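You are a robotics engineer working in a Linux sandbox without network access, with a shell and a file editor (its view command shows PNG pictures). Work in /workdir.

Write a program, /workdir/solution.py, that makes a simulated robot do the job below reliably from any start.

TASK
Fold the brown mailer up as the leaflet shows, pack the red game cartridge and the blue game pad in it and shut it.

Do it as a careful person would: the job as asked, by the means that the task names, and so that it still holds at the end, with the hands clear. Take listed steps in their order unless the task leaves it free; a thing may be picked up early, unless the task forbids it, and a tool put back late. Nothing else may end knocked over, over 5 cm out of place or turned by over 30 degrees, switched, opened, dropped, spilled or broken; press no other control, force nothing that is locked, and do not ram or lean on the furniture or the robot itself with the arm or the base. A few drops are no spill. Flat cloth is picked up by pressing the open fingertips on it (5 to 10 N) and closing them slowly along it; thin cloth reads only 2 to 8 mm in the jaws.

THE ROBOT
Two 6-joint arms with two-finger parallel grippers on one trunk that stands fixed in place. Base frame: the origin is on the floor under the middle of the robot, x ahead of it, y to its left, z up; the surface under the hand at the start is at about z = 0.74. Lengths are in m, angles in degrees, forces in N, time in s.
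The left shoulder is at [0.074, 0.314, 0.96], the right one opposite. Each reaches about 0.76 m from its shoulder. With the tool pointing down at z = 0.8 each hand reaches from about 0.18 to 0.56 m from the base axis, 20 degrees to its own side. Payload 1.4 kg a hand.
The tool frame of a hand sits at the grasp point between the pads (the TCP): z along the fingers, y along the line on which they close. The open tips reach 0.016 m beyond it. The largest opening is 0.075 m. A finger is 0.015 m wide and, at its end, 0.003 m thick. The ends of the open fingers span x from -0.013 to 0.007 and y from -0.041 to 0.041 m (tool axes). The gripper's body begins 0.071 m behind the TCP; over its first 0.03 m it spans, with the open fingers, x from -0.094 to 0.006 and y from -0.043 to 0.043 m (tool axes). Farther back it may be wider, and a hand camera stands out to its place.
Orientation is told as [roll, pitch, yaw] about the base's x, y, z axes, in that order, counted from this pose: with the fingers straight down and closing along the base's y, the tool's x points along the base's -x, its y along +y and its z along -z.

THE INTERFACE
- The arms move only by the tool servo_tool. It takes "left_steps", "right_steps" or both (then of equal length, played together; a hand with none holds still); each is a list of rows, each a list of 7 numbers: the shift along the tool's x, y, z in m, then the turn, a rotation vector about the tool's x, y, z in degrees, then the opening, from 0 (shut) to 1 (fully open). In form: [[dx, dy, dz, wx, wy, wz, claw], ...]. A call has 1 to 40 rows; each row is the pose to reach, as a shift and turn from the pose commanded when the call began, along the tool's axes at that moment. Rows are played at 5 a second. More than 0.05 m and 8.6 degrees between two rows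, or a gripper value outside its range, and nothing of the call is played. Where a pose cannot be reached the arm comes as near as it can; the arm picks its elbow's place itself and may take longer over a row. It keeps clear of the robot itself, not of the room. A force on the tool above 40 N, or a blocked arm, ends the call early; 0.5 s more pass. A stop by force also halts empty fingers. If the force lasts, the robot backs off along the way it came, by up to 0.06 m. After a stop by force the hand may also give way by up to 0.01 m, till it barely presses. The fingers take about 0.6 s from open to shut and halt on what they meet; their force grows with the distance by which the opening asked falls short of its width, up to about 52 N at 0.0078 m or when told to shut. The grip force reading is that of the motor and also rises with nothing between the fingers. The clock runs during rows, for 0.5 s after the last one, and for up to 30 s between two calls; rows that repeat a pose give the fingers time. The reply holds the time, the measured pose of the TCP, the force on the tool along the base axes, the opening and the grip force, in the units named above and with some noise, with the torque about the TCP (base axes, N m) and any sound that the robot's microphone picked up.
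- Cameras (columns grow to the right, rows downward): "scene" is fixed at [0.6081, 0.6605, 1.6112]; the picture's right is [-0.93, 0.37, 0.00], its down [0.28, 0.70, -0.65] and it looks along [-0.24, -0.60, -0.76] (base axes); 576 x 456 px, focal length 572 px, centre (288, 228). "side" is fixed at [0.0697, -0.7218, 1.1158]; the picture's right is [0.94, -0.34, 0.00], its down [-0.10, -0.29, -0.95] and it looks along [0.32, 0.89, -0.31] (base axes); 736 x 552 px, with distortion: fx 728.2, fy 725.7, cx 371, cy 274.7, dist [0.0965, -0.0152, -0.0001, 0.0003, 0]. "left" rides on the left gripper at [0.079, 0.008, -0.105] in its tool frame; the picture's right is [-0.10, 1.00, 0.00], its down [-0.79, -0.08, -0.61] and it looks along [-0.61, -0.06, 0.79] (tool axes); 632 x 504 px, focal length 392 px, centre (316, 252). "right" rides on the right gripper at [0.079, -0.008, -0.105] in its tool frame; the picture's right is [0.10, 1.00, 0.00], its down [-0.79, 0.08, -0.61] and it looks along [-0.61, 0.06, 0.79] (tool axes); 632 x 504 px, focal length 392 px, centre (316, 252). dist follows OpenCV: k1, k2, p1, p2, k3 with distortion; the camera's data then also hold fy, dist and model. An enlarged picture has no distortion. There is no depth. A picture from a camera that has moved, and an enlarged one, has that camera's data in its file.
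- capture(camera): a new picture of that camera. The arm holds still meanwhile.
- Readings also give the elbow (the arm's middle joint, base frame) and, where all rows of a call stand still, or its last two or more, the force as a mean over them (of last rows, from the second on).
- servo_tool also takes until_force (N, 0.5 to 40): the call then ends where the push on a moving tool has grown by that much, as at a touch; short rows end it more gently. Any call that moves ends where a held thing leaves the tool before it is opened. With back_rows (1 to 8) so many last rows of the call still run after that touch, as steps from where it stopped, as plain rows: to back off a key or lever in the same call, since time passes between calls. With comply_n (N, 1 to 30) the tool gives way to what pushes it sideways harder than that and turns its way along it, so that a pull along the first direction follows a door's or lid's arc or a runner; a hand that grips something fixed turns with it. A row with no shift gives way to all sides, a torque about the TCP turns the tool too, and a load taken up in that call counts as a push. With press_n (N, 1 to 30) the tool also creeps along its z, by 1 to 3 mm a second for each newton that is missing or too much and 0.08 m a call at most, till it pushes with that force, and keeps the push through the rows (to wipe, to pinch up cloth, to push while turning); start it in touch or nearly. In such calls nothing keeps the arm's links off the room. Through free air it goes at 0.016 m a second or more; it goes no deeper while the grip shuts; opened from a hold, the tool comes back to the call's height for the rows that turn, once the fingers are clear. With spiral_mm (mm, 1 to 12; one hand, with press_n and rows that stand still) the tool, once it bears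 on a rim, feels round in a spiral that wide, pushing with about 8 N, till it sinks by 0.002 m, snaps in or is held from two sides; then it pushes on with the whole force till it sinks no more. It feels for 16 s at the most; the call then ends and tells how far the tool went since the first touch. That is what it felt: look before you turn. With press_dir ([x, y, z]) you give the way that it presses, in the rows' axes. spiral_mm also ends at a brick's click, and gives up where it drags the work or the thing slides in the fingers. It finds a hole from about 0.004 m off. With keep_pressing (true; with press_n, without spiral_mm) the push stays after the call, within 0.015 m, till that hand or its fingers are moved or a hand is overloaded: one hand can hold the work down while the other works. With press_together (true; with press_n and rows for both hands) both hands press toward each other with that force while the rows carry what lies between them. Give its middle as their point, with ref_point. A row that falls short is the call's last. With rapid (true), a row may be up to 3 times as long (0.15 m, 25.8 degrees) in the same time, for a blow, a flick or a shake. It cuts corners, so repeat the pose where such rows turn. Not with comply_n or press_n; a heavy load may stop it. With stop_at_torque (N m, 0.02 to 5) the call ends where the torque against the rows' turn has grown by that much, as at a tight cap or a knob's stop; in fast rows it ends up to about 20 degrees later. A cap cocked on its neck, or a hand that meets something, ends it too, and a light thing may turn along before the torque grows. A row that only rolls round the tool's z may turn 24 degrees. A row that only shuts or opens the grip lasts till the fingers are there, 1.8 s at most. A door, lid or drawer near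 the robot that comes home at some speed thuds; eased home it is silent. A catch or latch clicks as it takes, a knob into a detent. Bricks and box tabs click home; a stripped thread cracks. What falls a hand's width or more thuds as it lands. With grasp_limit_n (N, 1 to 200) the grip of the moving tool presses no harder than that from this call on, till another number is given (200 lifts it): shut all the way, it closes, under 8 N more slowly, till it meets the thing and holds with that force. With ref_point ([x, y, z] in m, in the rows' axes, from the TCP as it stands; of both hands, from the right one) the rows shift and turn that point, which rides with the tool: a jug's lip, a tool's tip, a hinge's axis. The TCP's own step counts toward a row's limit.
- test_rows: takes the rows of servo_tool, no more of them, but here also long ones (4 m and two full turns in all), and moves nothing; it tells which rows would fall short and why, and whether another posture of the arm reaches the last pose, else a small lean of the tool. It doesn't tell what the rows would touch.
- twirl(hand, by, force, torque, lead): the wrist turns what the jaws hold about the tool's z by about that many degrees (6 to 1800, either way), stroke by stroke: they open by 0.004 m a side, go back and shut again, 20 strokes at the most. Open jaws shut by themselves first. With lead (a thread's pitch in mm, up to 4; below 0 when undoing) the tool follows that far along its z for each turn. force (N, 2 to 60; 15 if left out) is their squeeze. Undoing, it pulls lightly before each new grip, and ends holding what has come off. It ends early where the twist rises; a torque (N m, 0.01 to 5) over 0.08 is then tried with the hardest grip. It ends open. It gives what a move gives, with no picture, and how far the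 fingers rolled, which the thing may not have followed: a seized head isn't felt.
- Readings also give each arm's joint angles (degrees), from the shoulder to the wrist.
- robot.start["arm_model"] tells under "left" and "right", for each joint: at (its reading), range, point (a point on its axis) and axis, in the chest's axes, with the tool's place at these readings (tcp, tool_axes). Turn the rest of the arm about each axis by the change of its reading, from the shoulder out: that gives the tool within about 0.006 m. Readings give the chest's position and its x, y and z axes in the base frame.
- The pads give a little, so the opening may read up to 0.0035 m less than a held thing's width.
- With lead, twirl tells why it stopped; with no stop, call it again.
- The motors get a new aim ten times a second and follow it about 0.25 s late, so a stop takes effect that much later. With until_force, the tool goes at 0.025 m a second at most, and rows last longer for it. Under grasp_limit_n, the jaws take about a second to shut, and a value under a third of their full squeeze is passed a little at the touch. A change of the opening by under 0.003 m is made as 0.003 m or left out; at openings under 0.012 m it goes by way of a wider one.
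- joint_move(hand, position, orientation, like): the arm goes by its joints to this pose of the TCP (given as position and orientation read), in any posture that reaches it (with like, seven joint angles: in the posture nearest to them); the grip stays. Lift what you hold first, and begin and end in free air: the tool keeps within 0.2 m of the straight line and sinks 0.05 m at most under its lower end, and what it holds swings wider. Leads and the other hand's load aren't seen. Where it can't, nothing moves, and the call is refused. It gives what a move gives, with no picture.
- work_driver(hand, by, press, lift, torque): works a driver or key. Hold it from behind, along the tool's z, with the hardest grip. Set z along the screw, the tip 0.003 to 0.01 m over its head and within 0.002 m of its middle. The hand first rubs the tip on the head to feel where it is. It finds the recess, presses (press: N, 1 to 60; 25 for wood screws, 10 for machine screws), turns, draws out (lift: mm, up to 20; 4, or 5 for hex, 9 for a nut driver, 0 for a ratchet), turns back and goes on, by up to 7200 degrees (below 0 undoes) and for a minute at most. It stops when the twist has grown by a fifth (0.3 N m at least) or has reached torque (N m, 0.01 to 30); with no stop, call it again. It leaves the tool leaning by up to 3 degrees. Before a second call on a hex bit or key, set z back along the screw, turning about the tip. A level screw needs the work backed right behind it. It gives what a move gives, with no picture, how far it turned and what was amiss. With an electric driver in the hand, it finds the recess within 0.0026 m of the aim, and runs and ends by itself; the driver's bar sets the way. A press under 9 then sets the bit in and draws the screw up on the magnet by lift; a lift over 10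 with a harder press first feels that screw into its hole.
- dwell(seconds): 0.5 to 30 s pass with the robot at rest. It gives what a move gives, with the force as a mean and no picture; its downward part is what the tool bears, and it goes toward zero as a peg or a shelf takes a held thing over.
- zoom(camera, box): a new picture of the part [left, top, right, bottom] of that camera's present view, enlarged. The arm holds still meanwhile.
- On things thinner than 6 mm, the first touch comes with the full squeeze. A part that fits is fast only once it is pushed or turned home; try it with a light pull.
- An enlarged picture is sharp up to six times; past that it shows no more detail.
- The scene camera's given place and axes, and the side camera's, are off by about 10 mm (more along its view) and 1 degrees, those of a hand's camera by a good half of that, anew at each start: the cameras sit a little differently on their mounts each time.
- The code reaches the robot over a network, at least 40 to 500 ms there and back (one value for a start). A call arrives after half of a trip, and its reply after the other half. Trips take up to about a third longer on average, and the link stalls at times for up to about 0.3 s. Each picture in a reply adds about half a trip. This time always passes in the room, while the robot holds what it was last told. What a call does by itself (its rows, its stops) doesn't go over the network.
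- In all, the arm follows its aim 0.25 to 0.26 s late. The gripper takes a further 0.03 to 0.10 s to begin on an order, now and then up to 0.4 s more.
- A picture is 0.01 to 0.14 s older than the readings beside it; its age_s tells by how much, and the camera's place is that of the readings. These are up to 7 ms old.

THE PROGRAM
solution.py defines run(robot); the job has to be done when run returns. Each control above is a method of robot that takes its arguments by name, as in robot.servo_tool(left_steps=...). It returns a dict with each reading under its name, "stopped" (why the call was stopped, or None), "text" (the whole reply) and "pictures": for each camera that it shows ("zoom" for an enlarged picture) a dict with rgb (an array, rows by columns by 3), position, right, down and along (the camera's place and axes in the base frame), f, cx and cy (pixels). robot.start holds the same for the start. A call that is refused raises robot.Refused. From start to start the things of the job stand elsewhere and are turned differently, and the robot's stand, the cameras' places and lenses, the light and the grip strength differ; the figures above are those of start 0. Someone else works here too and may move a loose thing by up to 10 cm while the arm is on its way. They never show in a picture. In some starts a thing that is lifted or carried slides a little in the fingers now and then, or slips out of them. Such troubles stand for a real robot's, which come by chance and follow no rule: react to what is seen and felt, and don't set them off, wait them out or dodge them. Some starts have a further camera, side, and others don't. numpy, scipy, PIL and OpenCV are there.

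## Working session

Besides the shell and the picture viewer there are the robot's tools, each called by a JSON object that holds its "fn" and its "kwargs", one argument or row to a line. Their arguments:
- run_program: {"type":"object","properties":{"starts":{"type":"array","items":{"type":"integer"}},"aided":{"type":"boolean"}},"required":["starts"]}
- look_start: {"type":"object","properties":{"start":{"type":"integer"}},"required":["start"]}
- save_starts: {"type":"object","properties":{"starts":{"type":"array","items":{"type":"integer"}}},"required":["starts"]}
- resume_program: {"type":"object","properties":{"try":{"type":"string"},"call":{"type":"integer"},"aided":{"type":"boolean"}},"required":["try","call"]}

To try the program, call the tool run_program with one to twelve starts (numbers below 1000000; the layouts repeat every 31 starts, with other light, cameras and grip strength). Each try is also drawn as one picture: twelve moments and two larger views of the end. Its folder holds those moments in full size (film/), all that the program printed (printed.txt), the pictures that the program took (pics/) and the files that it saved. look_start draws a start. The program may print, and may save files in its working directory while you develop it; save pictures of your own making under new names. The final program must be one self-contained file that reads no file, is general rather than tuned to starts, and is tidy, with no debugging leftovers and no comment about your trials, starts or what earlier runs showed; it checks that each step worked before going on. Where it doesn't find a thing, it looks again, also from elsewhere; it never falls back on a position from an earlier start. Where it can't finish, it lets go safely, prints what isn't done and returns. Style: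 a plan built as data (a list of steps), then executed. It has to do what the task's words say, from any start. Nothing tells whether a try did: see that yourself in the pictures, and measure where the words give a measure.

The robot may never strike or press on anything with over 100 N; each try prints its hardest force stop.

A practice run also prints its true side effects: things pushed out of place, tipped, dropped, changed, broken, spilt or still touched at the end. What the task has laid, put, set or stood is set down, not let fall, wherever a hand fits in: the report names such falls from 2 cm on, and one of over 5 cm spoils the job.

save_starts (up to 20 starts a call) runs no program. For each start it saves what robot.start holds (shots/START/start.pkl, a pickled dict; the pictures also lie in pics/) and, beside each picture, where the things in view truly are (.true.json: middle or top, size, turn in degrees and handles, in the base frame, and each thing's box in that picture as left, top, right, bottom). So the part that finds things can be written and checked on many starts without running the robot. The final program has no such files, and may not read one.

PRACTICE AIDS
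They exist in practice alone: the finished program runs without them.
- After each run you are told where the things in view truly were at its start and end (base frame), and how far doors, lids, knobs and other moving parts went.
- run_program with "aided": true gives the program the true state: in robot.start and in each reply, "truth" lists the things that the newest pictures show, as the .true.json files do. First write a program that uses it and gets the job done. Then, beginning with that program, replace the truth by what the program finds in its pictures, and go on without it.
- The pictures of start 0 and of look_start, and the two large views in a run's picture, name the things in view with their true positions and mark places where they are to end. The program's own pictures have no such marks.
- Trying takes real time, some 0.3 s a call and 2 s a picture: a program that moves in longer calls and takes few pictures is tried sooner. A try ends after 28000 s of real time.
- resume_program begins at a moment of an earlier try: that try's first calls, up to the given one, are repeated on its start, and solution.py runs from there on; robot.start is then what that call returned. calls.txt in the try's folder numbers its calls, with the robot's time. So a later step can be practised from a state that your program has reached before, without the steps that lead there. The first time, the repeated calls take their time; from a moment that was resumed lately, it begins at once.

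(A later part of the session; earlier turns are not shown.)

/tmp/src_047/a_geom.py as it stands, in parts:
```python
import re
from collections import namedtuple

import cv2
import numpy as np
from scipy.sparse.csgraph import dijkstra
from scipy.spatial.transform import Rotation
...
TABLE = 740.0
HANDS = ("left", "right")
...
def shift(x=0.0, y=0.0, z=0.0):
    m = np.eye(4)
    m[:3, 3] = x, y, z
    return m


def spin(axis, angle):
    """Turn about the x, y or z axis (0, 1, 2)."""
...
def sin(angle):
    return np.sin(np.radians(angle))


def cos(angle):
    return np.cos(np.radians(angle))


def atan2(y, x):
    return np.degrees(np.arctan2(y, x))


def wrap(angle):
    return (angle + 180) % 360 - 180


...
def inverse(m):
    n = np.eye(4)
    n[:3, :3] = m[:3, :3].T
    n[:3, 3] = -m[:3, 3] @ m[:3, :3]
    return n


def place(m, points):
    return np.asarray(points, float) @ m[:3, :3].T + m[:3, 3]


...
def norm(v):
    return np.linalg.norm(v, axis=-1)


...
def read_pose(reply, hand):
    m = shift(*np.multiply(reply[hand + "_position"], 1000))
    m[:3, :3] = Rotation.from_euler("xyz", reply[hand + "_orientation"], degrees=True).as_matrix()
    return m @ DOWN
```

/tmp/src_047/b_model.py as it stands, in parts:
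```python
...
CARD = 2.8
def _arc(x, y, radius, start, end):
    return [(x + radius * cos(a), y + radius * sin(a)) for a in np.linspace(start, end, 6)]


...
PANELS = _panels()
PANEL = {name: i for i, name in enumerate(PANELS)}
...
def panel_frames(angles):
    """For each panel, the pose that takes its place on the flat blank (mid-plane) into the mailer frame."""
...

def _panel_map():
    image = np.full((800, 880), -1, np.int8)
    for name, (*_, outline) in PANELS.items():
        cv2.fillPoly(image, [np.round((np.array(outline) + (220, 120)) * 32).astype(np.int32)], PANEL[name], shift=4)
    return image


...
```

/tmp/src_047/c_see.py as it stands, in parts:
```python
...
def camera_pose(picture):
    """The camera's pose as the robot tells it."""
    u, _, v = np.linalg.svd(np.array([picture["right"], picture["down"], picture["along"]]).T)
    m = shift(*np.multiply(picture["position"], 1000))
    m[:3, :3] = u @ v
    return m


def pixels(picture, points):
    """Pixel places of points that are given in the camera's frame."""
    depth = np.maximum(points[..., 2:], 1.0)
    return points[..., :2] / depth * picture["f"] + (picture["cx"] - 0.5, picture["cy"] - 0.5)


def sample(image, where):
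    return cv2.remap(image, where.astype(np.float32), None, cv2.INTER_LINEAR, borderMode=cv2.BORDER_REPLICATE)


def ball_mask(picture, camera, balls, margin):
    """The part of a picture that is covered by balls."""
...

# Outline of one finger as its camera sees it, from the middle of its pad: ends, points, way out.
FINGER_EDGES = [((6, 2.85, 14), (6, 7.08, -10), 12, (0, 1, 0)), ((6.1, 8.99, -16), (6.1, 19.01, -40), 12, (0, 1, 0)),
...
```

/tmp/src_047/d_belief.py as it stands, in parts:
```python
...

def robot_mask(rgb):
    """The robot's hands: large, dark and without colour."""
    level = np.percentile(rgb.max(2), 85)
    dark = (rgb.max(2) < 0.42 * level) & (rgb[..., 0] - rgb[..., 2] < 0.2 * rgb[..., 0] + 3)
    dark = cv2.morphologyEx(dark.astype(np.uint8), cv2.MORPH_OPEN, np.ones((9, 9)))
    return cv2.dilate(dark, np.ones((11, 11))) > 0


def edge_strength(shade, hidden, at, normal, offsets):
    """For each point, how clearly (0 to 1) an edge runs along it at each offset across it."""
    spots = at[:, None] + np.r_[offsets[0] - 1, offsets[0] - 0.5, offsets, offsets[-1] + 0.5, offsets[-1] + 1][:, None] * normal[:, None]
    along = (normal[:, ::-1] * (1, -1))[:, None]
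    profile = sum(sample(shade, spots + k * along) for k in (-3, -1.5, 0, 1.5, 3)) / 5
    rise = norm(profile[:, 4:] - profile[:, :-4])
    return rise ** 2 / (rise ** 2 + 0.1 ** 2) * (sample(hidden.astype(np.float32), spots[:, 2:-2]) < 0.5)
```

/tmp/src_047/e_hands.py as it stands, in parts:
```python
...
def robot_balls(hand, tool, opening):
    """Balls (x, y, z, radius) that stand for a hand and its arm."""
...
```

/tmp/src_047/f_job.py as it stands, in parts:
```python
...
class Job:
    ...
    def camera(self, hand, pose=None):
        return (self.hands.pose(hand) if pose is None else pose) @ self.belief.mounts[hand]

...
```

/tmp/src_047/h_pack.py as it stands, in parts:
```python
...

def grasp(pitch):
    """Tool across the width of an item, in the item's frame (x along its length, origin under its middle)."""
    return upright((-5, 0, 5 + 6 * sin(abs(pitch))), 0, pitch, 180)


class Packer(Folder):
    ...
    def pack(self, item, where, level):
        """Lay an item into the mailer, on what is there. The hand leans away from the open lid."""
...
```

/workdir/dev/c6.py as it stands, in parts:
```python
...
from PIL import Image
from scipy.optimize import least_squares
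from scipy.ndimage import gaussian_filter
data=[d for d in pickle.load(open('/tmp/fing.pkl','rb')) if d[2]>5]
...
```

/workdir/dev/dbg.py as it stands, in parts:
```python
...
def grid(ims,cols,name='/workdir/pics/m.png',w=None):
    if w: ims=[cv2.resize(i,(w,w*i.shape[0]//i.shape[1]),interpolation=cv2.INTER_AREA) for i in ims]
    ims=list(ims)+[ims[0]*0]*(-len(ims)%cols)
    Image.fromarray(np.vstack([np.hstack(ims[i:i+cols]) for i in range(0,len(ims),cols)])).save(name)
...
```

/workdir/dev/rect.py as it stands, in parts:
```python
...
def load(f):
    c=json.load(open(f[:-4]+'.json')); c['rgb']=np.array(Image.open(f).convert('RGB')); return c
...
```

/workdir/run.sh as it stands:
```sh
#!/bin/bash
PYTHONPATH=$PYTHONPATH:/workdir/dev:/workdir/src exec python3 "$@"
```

View /workdir/pics/m.png

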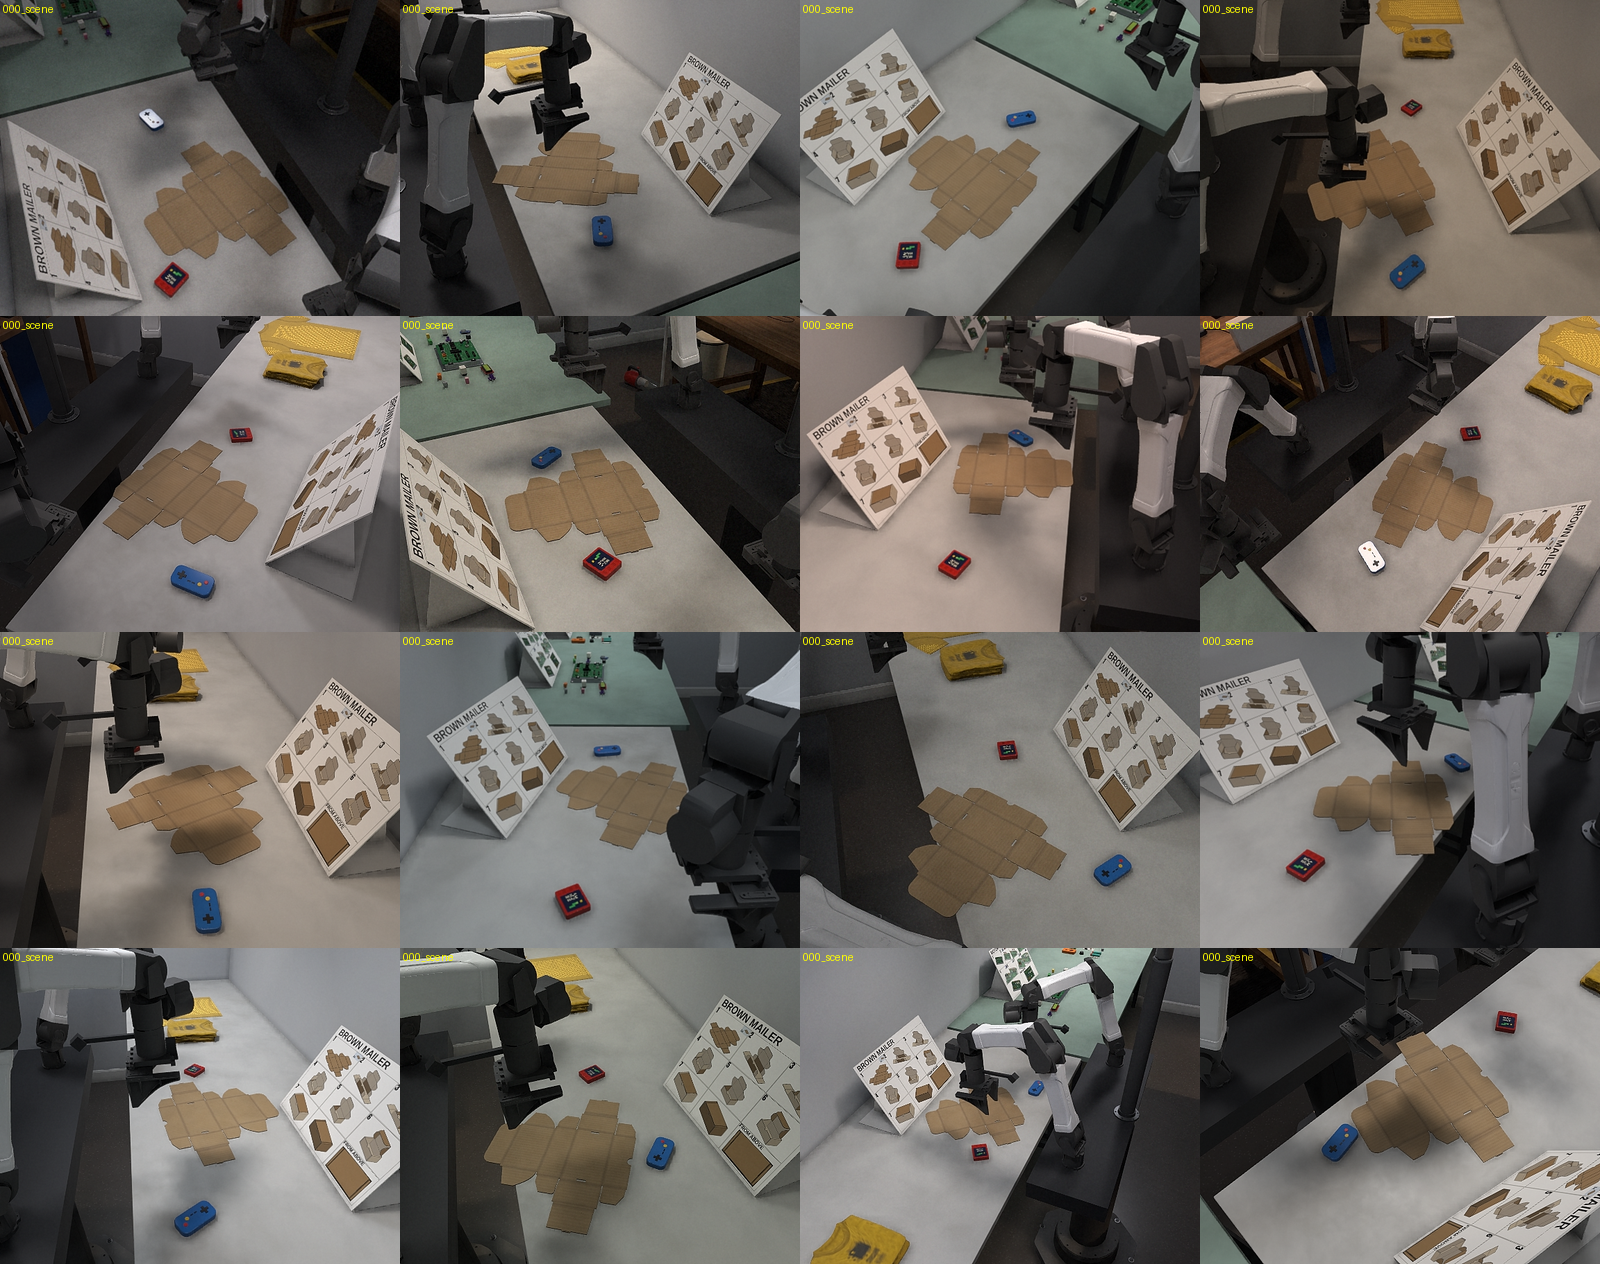

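```bash
cd /workdir && cp -r src /tmp/src_ctx8 && python3 - <<'EOF'
import re
p='src/b_model.py'; s=open(p).read()
s=s.replace('''def _panel_map():''','''def carried_by(crease):
    """Numbers of the panels that a crease turns."""
    return [PANEL[crease]] + [i for name, panel in PANELS.items() if panel[0] == crease for i in carried_by(name)]


def _panel_map():''')
s+='''CORNERS = [np.array([(x, y, face * CARD / 2) for x, y in panel[3] for face in (1, -1)]) for panel in PANELS.values()]

# The things to pack. Their tint is a sum of the logarithms of red, green and blue that is high on them alone.
Item = namedtuple("Item", "name length width height rounding tint hand")
CARTRIDGE = Item("red game cartridge", 66, 54, 16, 3, (1, -1, 0), "left")
PAD = Item("blue game pad", 92, 48, 16, 14, (-1.3, 0, 1.3), "right")


def item_corners(item):
    """Points round an item's foot and top, in its own frame: x along its length, origin under its middle."""
    x, y = item.length / 2 - item.rounding, item.width / 2 - item.rounding
    return np.array([(*point, z) for k, (sx, sy) in enumerate(((1, 1), (-1, 1), (-1, -1), (1, -1)))
                     for point in _arc(sx * x, sy * y, item.rounding, 90 * k, 90 * k + 90) for z in (0, item.height)])


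def lying(x, y, yaw):
    return shift(x, y, TABLE) @ spin(2, yaw)
'''
open(p,'w').write(s)

p='src/a_geom.py'; s=open(p).read()
s=s.replace('from collections import namedtuple\n','from collections import namedtuple\nfrom operator import methodcaller as call\n').replace('from scipy.sparse','from scipy.optimize import least_squares\nfrom scipy.sparse')
open(p,'w').write(s)

p='src/c_see.py'; s=open(p).read()
s=s.replace('''# Outline of one finger''','''def grown(mask, size):
    return cv2.dilate(mask.astype(np.uint8), np.ones((2 * size + 1,) * 2)) > 0


def robot_mask(rgb):
    """The robot's hands and the floor: large, dark and without colour."""
    level = np.percentile(rgb.max(2), 85)
    dark = (rgb.max(2) < 0.42 * level) & (abs(rgb[..., 0] - rgb[..., 2]) < 0.2 * rgb[..., 0] + 3)
    return grown(~grown(~dark, 4), 9)


def silhouette(picture, views, scale=1):
    """The part of a picture that the mailer covers; views take its panels into the camera's frame."""
    mask = np.zeros(np.array(picture["rgb"].shape[:2]) // scale, np.float32)
    for view, corners in zip(views, CORNERS):
        at = ((pixels(picture, place(view, corners)) + 0.5) / scale - 0.5).clip(-3000, 3000)
        cv2.fillConvexPoly(mask, cv2.convexHull(np.int32(at * 8)), 1, shift=3)
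    return mask


def colour_cast(picture):
    """Logarithm of red over blue on the grey table, from a picture that shows much of it."""
    rgb = cv2.blur(picture["rgb"].astype(np.float32), (5, 5)) + 6
    level = rgb.max(2)
    return np.percentile(np.log(rgb[..., 0] / rgb[..., 2])[(level > 0.5 * np.percentile(level, 90)) & (level < 252)], 25)


class View:
    """A picture, the pose of its camera, and what its colours tell; balls stand for the arms in front of it."""

    def __init__(self, picture, camera, cast, balls):
        self.picture, self.camera = picture, camera
        rgb = cv2.GaussianBlur(picture["rgb"].astype(np.float32), (0, 0), 0.9)
        self.logs = np.log(rgb + 6) - np.float32([cast / 2, 0, -cast / 2])
        self.shade = np.dstack([np.log(rgb.mean(2) + 12), 3 * (rgb[..., 0] - rgb[..., 2]) / (rgb[..., 0] + rgb[..., 2] + 24)])
        self.arms = ball_mask(picture, camera, balls, 8)
        self.hidden = self.arms | robot_mask(rgb) | grown(self.tinted(CARTRIDGE) | self.tinted(PAD), 3)
        self.card = np.clip((self.logs[..., 0] - self.logs[..., 2] - 0.2) / 0.12, -1, 1) * ~self.hidden

    def tinted(self, item):
        return self.logs @ item.tint > 0.55

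    def project(self, points):
        return pixels(self.picture, place(inverse(self.camera), points))

    def on_plane(self, at, z=TABLE):
        """The points of a level plane that show at pixels."""
        rays = np.c_[(at - (self.picture["cx"], self.picture["cy"]) + 0.5) / self.picture["f"], np.ones(len(at))] @ self.camera[:3, :3].T
        return self.camera[:3, 3] + rays * (z - self.camera[2, 3]) / np.minimum(rays[:, 2:], -0.05)

    def blobs(self, mask, reach):
        """The pixels of the largest parts of a mask that lie on the table in front of the robot."""
        _, labels, stats, middles = cv2.connectedComponentsWithStats(mask.astype(np.uint8))
        x, y, _ = self.on_plane(middles).T
        return [np.argwhere(labels == i)[:, ::-1] for i in np.argsort(-stats[:, 4])
                if i and stats[i, 4] > 60 and 150 < x[i] < 900 and abs(y[i]) < reach][:3]

    def find_item(self, item):
        """Pose of an item that lies on the table in full view, or None."""
        tinted = self.tinted(item)
        glare = self.picture["rgb"].min(2) > min(1.45 * np.percentile(self.picture["rgb"].min(2), 80), 250)
        ways, corners = np.array([(cos(a), sin(a)) for a in range(0, 360, 15)]).T, item_corners(item)
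        for blob in self.blobs(~grown(~grown(tinted | glare, 2), 2), 620):
            if tinted[blob[:, 1], blob[:, 0]].mean() > 0.03:
                middle = self.on_plane(blob.mean(0)[None], TABLE + item.height / 2)[0]
                extent = (blob @ ways).max(0)
                misfit = lambda p: (self.project(place(lying(*p[:3]), corners)) @ ways).max(0) + p[3] - extent
                fit = min((least_squares(misfit, (*middle[:2], yaw, 0.5), loss="soft_l1") for yaw in (0, 45, 90, 135)),
                          key=lambda fit: fit.cost)
                per_mm = self.picture["f"] / norm(middle - self.camera[:3, 3])
                self.last = np.std(fit.fun) / per_mm, fit.x[3] / per_mm  # dev
                if np.std(fit.fun) < 0.5 + 0.9 * per_mm and abs(fit.x[3]) < 1 + 2.5 * per_mm:
                    return lying(*fit.x[:3])
        return None

    def find_mailer(self, frames, yaws):
        """Place and heading at which panels with these frames best cover the brown of the picture, or None."""
        card, blobs = cv2.resize(self.card, None, fx=0.25, fy=0.25, interpolation=cv2.INTER_AREA), self.blobs(self.card > 0, 450)
        if not blobs:
            return None
        cover = lambda p: silhouette(self.picture, inverse(self.camera) @ lying(*p) @ frames, 4)
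        score = lambda p: (cover(p) * card).sum()

        def climb(pose, steps):
            for step in steps:
                for _ in range(6):
                    tried = pose + step * np.vstack([np.zeros(3), np.diag([1, 1, 0.4]), -np.diag([1, 1, 0.4])])
                    best = np.argmax([score(p) for p in tried])
                    pose = tried[best]
                    if not best:
                        break
            return pose

        middle = self.on_plane(blobs[0]).mean(0)
        offset = np.mean([place(frame, corners).mean(0) for frame, corners in zip(frames, CORNERS)], 0)
        poses = sorted((climb(np.r_[(middle - place(spin(2, yaw), offset))[:2], yaw], [24]) for yaw in yaws), key=score)
        pose = max((climb(pose, (12, 6, 3)) for pose in poses[-3:]), key=score)
        mask = cover(pose)
        covered = mask[(blobs[0][:, 1] // 4).clip(0, len(mask) - 1), blobs[0][:, 0] // 4].mean()
        self.last = covered, score(pose) / (mask * abs(card)).sum(), score(pose) / mask.sum()  # dev
        return pose if covered > 0.85 and score(pose) > 0.7 * (mask * abs(card)).sum() and score(pose) > 0.4 * mask.sum() else None

    def table_edge(self):
        """How far from the robot the table begins: the place where the dark floor ends."""
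        xs = np.arange(140, 460, 2.0)
        at = self.project(np.array([[(x, self.camera[1, 3] + y, TABLE) for y in range(-140, 141, 10)] for x in xs]))
        bright = np.percentile(sample(self.shade[..., 0], at), 40, axis=1)
        rise = bright[8:] - bright[:-8]
        return xs[4 + rise.argmax()] if rise.max() > 0.45 else 165.0


# Outline of one finger''')
open(p,'w').write(s)
p='src/d_belief.py'; s=open(p).read()
i=s.index('def robot_mask'); j=s.index('def edge_strength'); s=s[:i]+s[j:]
open(p,'w').write(s)
p='src/h_pack.py'; s=open(p).read()
i=s.index('Item = '); j=s.index('def grasp'); s=s[:i]+'\n'+s[j:]
open(p,'w').write(s)
EOF
cat > dev/v1.py <<'EOF'
from dbg import *
from e_hands import robot_balls
fr=panel_frames(np.zeros(16))
for n in range(31):
    st=pickle.load(open(f'/workdir/shots/{n}/start.pkl','rb')); T={t['name']:t for t in __import__('json').load(open(f'/workdir/shots/{n}/pics/000_scene.true.json'))['things']}
    p=st['pictures']['scene']; balls=np.vstack([robot_balls(h,read_pose(st,h),75) for h in HANDS])
    t0=time.time(); v=View(p,camera_pose(p),colour_cast(p),balls); v.last=None
    m=v.find_mailer(fr,range(0,360,20)); s=f'{n} {time.time()-t0:.1f}s {np.array(v.last)}'
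    t=T.get('brown mailer')
    if m is not None and t: s+=f' d={np.r_[m[:2]-np.multiply(t["centre"][:2],1000),wrap(m[2]-t["yaw"])].round()}'
    else: s+=' NONE'
    for it in (CARTRIDGE,PAD):
        v.last=None; w=v.find_item(it); t=T.get(it.name)
        s+=f' | {it.name[:3]} {np.array(v.last)} '+('none' if w is None else 'no truth' if not t else str(np.r_[w[:2,3]-np.multiply(t["centre"][:2],1000),wrap(2*(atan2(w[1,0],w[0,0])-t["yaw"]-90))/2].round()))
    print(s)
EOF
./run.sh dev/v1.py
```

```text
0 0.4s [1.   0.86 0.79] d=[-20.  14.  -1.] | red [ 0.62 -4.13] [-21.  10.  -0.] | blu [ 0.9  -4.54] [-22.  28.  -1.]
1 0.5s [1.   0.88 0.75] d=[-17.   2.   2.] | red None none | blu [ 0.53 -2.8 ] [-11.   2.   2.]
2 0.4s [1.   0.92 0.86] d=[ -9. -24.   2.] | red [ 0.62 -3.49] [-16. -21.   0.] | blu [ 0.64 -2.58] [ -7. -23.   1.]
3 0.5s [1.   0.97 0.88] d=[ 1.  4. -1.] | red [ 2.31 -3.44] none | blu [ 0.56 -2.1 ] [-1. -0. -1.]
4 0.5s [0.89 0.96 0.72] d=[-8. -3.  1.] | red [ 3.92 -6.11] none | blu [ 0.57 -1.83] [-4. -7. -1.]
5 0.4s [0.99 0.97 0.89] d=[-9. 14.  1.] | red [ 0.68 -3.16] [-8. 20. -0.] | blu [ 0.59 -1.43] [-7. 11. -0.]
6 0.4s [1.   0.91 0.85] d=[  3. -14.   1.] | red [ 0.37 -2.56] [ -1. -12.   1.] | blu [ 0.47 -2.48] [ 6. -9.  2.]
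7 0.3s [0.92 0.97 0.9 ] d=[ 20. -18.  -2.] | red [ 0.45 -2.25] [24. -3.  0.] | blu [ 0.72 -2.7 ] [ 23. -18.   0.]
8 0.4s [1.   0.92 0.85] d=[5. 3. 1.] | red [ 0.76 -4.23] [4. 3. 1.] | blu None none
9 0.4s [1.   0.91 0.84] d=[-25. -12.  -1.] | red None none | blu [ 0.34 -1.52] [-24. -12.   1.]
10 0.3s [1.   0.94 0.82] d=[-1. -8. -1.] | red [ 0.52 -3.07] [ 0. -7.  1.] | blu [ 0.51 -3.57] [  2. -12.   0.]
11 0.3s [0.99 0.97 0.84] d=[3. 3. 1.] | red [ 0.74 -3.55] [13. -2. -1.] | blu [ 0.6  -2.17] [ 7. -0. -2.]
12 0.3s [0.98 0.99 0.91] d=[ 26. -29.   1.] | red [ 0.5  -1.48] [ 21. -15.   2.] | blu [ 0.74 -1.84] [ 30. -48.  -3.]
13 0.3s [1.   0.81 0.74] d=[ 2. -3. -1.] | red [ 0.54 -6.16] none | blu [ 0.51 -2.79] [ 3.  1. -2.]
14 0.2s [1.   0.93 0.82] d=[12.  6.  1.] | red [ 3.27 -4.9 ] none | blu [ 0.49 -2.19] [11.  2. -0.]
15 0.3s [0.99 0.96 0.61] d=[  5. -41.   1.] | red [ 0.89 -3.55] [  1. -34.  -1.] | blu [ 1.42 -4.36] [ -0. -39.   2.]
16 0.3s [1.   0.92 0.85] d=[13. 18. -1.] | red [ 0.7  -4.05] [22. 14. -0.] | blu [ 0.4  -1.83] [10. 19. -2.]
17 0.2s [1.   0.91 0.72] d=[-8.  0.  1.] | red [ 0.99 -6.02] none | blu [ 3.54 -5.43] none
18 0.3s [0.99 0.97 0.84] d=[-20.  30.   1.] | red [ 0.73 -3.16] [-13.  50.  -1.] | blu [ 0.7  -1.81] [-20.  21.  -1.]
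19 0.3s [1.   0.88 0.8 ] d=[-10. -16.   1.] | red [ 4.29 -6.91] none | blu [ 0.59 -2.3 ] [ -8. -14.   1.]
20 0.3s [0.99 0.98 0.42] d=[ 3. -3.  1.] | red [ 0.5  -2.44] [ 6. -2. -0.] | blu [ 0.51 -2.64] [10. -8.  1.]
21 0.3s [1.   0.83 0.52] d=[-15.  11.   0.] | red [ 0.56 -4.06] [-11.   6.  -0.] | blu [  3.63 -20.26] none
22 0.3s [1.   0.92 0.84] d=[ -9. -29.  -1.] | red [ 0.53 -3.42] [ -6. -29.  -1.] | blu [ 0.56 -3.28] [ -4. -27.   0.]
23 0.2s [1.   0.67 0.57] NONE | red [ 0.79 -3.59] [-18.  21.  -1.] | blu None none
24 0.2s [1.   0.9  0.82] d=[-13.  -3.  -0.] | red [ 0.87 -4.95] none | blu [  5.52 -24.27] none
25 0.3s [1.   0.89 0.82] d=[ 2. 24. -1.] | red [ 0.65 -5.53] none | blu [ 2.66 -4.98] none
26 0.2s [1.   0.87 0.8 ] d=[ 25. -14.  -1.] | red [ 3.7  -7.08] none | blu [ 0.61 -3.22] [ 20. -13.   2.]
27 0.3s [0.99 0.94 0.86] d=[10. -3. -1.] | red [ 3.92 -5.83] none | blu [ 0.71 -1.84] [14. -7.  1.]
28 0.2s [1.   0.92 0.62] d=[-12. -15.   1.] | red [ 0.68 -4.05] [-12. -18.   0.] | blu [ 0.64 -2.18] [-10. -11.  -1.]
29 0.3s [1.   0.94 0.8 ] d=[ 4. 13. -0.] | red [ 0.68 -3.47] [ 8. 15.  1.] | blu [  4.81 -29.82] none
30 0.2s [0.99 0.94 0.7 ] d=[ 6. 33.  2.] | red [ 0.81 -4.96] none | blu [ 0.87 -4.7 ] [15. 37. -2.]
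```

```bash
cd /workdir && cat > dev/v2.py <<'EOF'
from dbg import *
from e_hands import robot_balls
import json
ims=[]
for n,it in [(3,CARTRIDGE),(4,CARTRIDGE),(13,CARTRIDGE),(19,CARTRIDGE),(0,PAD),(17,PAD),(21,PAD),(24,PAD),(25,PAD),(29,PAD),(5,PAD),(5,CARTRIDGE)]:
    st=pickle.load(open(f'/workdir/shots/{n}/start.pkl','rb')); T={t['name']:t for t in json.load(open(f'/workdir/shots/{n}/pics/000_scene.true.json'))['things']}
    p=st['pictures']['scene']; v=View(p,camera_pose(p),colour_cast(p),np.zeros((0,4)))
    if it.name not in T: continue
    b=T[it.name]['box']; cx,cy=np.clip((b[0]+b[2])//2,45,530),np.clip((b[1]+b[3])//2,45,410); sl=np.s_[cy-45:cy+45,cx-45:cx+45]
    t=v.logs@it.tint; a=p['rgb'][sl]; g=np.uint8(np.clip(t[sl]*128+40,0,255)); g=np.dstack([g,g,g*(t[sl]<0.55)])
    ims+= [cv2.resize(np.hstack([a,g]),None,fx=2.2,fy=2.2,interpolation=cv2.INTER_NEAREST)]
grid(ims,4)
EOF
./run.sh dev/v2.py
```

```text
(no output)
```

View /workdir/pics/m.png

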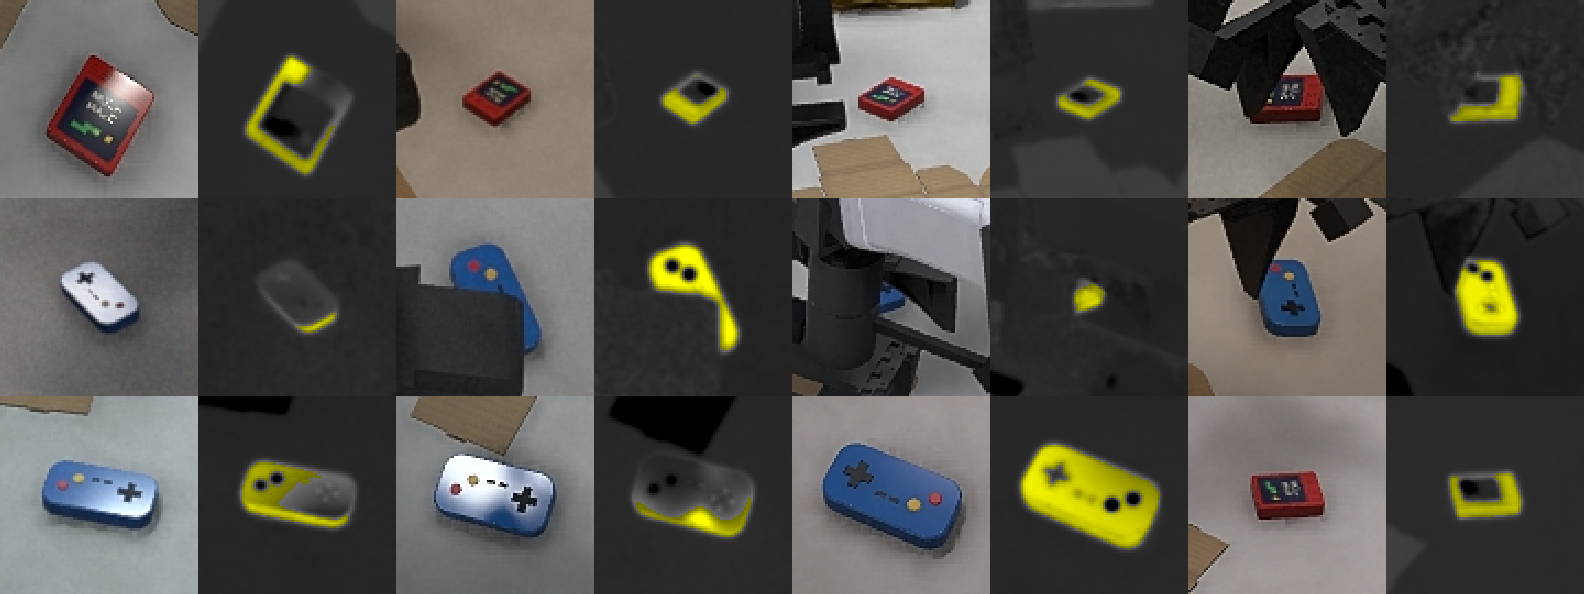

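```bash
cd /workdir && python3 - <<'EOF'
p='src/b_model.py'; s=open(p).read()
s=s.replace('(1, -1, 0), "left")','(1, -1.7, 0.7), "left")').replace('(-1.3, 0, 1.3), "right")','(-1.2, 0, 1.2), "right")')
open(p,'w').write(s)
p='src/c_see.py'; s=open(p).read()
i=s.index('    def find_item'); j=s.index('    def find_mailer')
s=s[:i]+'''    def find_item(self, item):
        """Pose of an item that lies on the table in view, or None. Glare on its top counts as part of it."""
        ways, corners = np.array([(cos(a), sin(a)) for a in range(0, 360, 15)]).T, item_corners(item)
        for seed in self.blobs(self.tinted(item), 620):
            middle = self.on_plane(seed.mean(0)[None], TABLE + item.height / 2)[0]
            per_mm = self.picture["f"] / norm(middle - self.camera[:3, 3])
            near = np.zeros(self.card.shape, np.uint8)
            near = cv2.circle(near, seed.mean(0).astype(int).tolist(), int(item.length * per_mm), 1, -1) > 0
            glare = self.shade[..., 0] > np.percentile(self.shade[..., 0][near], 65) + 0.22
            labels = cv2.connectedComponents(np.uint8(~grown(~grown(near & (self.tinted(item, 0.25) | glare), 2), 2)))[1]
            blob = np.argwhere(labels == labels[seed[0, 1], seed[0, 0]])[:, ::-1]
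            middle, extent = self.on_plane(blob.mean(0)[None], TABLE + item.height / 2)[0], (blob @ ways).max(0)
            misfit = lambda p: np.r_[(self.project(place(lying(*p[:3]), corners)) @ ways).max(0) + p[3] - extent, p[3]]
            fit = min((least_squares(misfit, (*middle[:2], yaw, 0), loss="cauchy") for yaw in (0, 45, 90, 135)), key=lambda fit: fit.cost)
            self.last = np.percentile(abs(fit.fun), 85) / per_mm, fit.x[3] / per_mm  # dev
            self.fit = fit.x, blob  # dev
            if np.percentile(abs(fit.fun), 85) < 1 + 1.2 * per_mm and abs(fit.x[3]) < 1.5 + 1.5 * per_mm:
                return lying(*fit.x[:3])
        return None

'''+s[j:]
s=s.replace('''    def tinted(self, item):
        return self.logs @ item.tint > 0.55''','''    def tinted(self, item, least=0.55):
        return self.logs @ item.tint > least''').replace('score(pose) > 0.7 * (mask','score(pose) > 0.6 * (mask').replace('score(pose) > 0.4 * mask','score(pose) > 0.35 * mask')
open(p,'w').write(s)
EOF
cat > dev/v2.py <<'EOF'
from dbg import *
from e_hands import robot_balls
import json
ims=[]
for it in (CARTRIDGE,PAD):
  for n in range(31):
   for cam in ('left','right','scene')[:3 if n<6 else 2]:
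    st=pickle.load(open(f'/workdir/shots/{n}/start.pkl','rb')); T={t['name']:t for t in json.load(open(f'/workdir/shots/{n}/pics/000_{cam}.true.json'))['things']}
    if it.name not in T: continue
    p=st['pictures'][cam]; v=View(p,camera_pose(p),colour_cast(p),np.zeros((0,4))); v.fit=None
    w=v.find_item(it)
    if v.fit is None: continue
    x,blob=v.fit; c=np.clip(blob.mean(0).astype(int),60,np.array(v.card.shape[::-1])-61)
    im=cv2.resize(p['rgb'],None,fx=4,fy=4,interpolation=cv2.INTER_CUBIC)
    cv2.polylines(im,[cv2.convexHull(np.int32((v.project(place(lying(*x[:3]),item_corners(it)))+0.5)*4))],True,(0,255,0) if w is not None else (255,255,0),2)
    im=im[(c[1]-60)*4:(c[1]+60)*4,(c[0]-60)*4:(c[0]+60)*4].copy(); cv2.putText(im,f'{n}{cam[0]} {v.last[0]:.1f} {v.last[1]:.1f}',(5,40),0,1.5,(255,255,0),3); ims.append(im)
print(len(ims)); grid(ims[:40],8,w=200)
EOF
./run.sh dev/v2.py
```

```text
107
```

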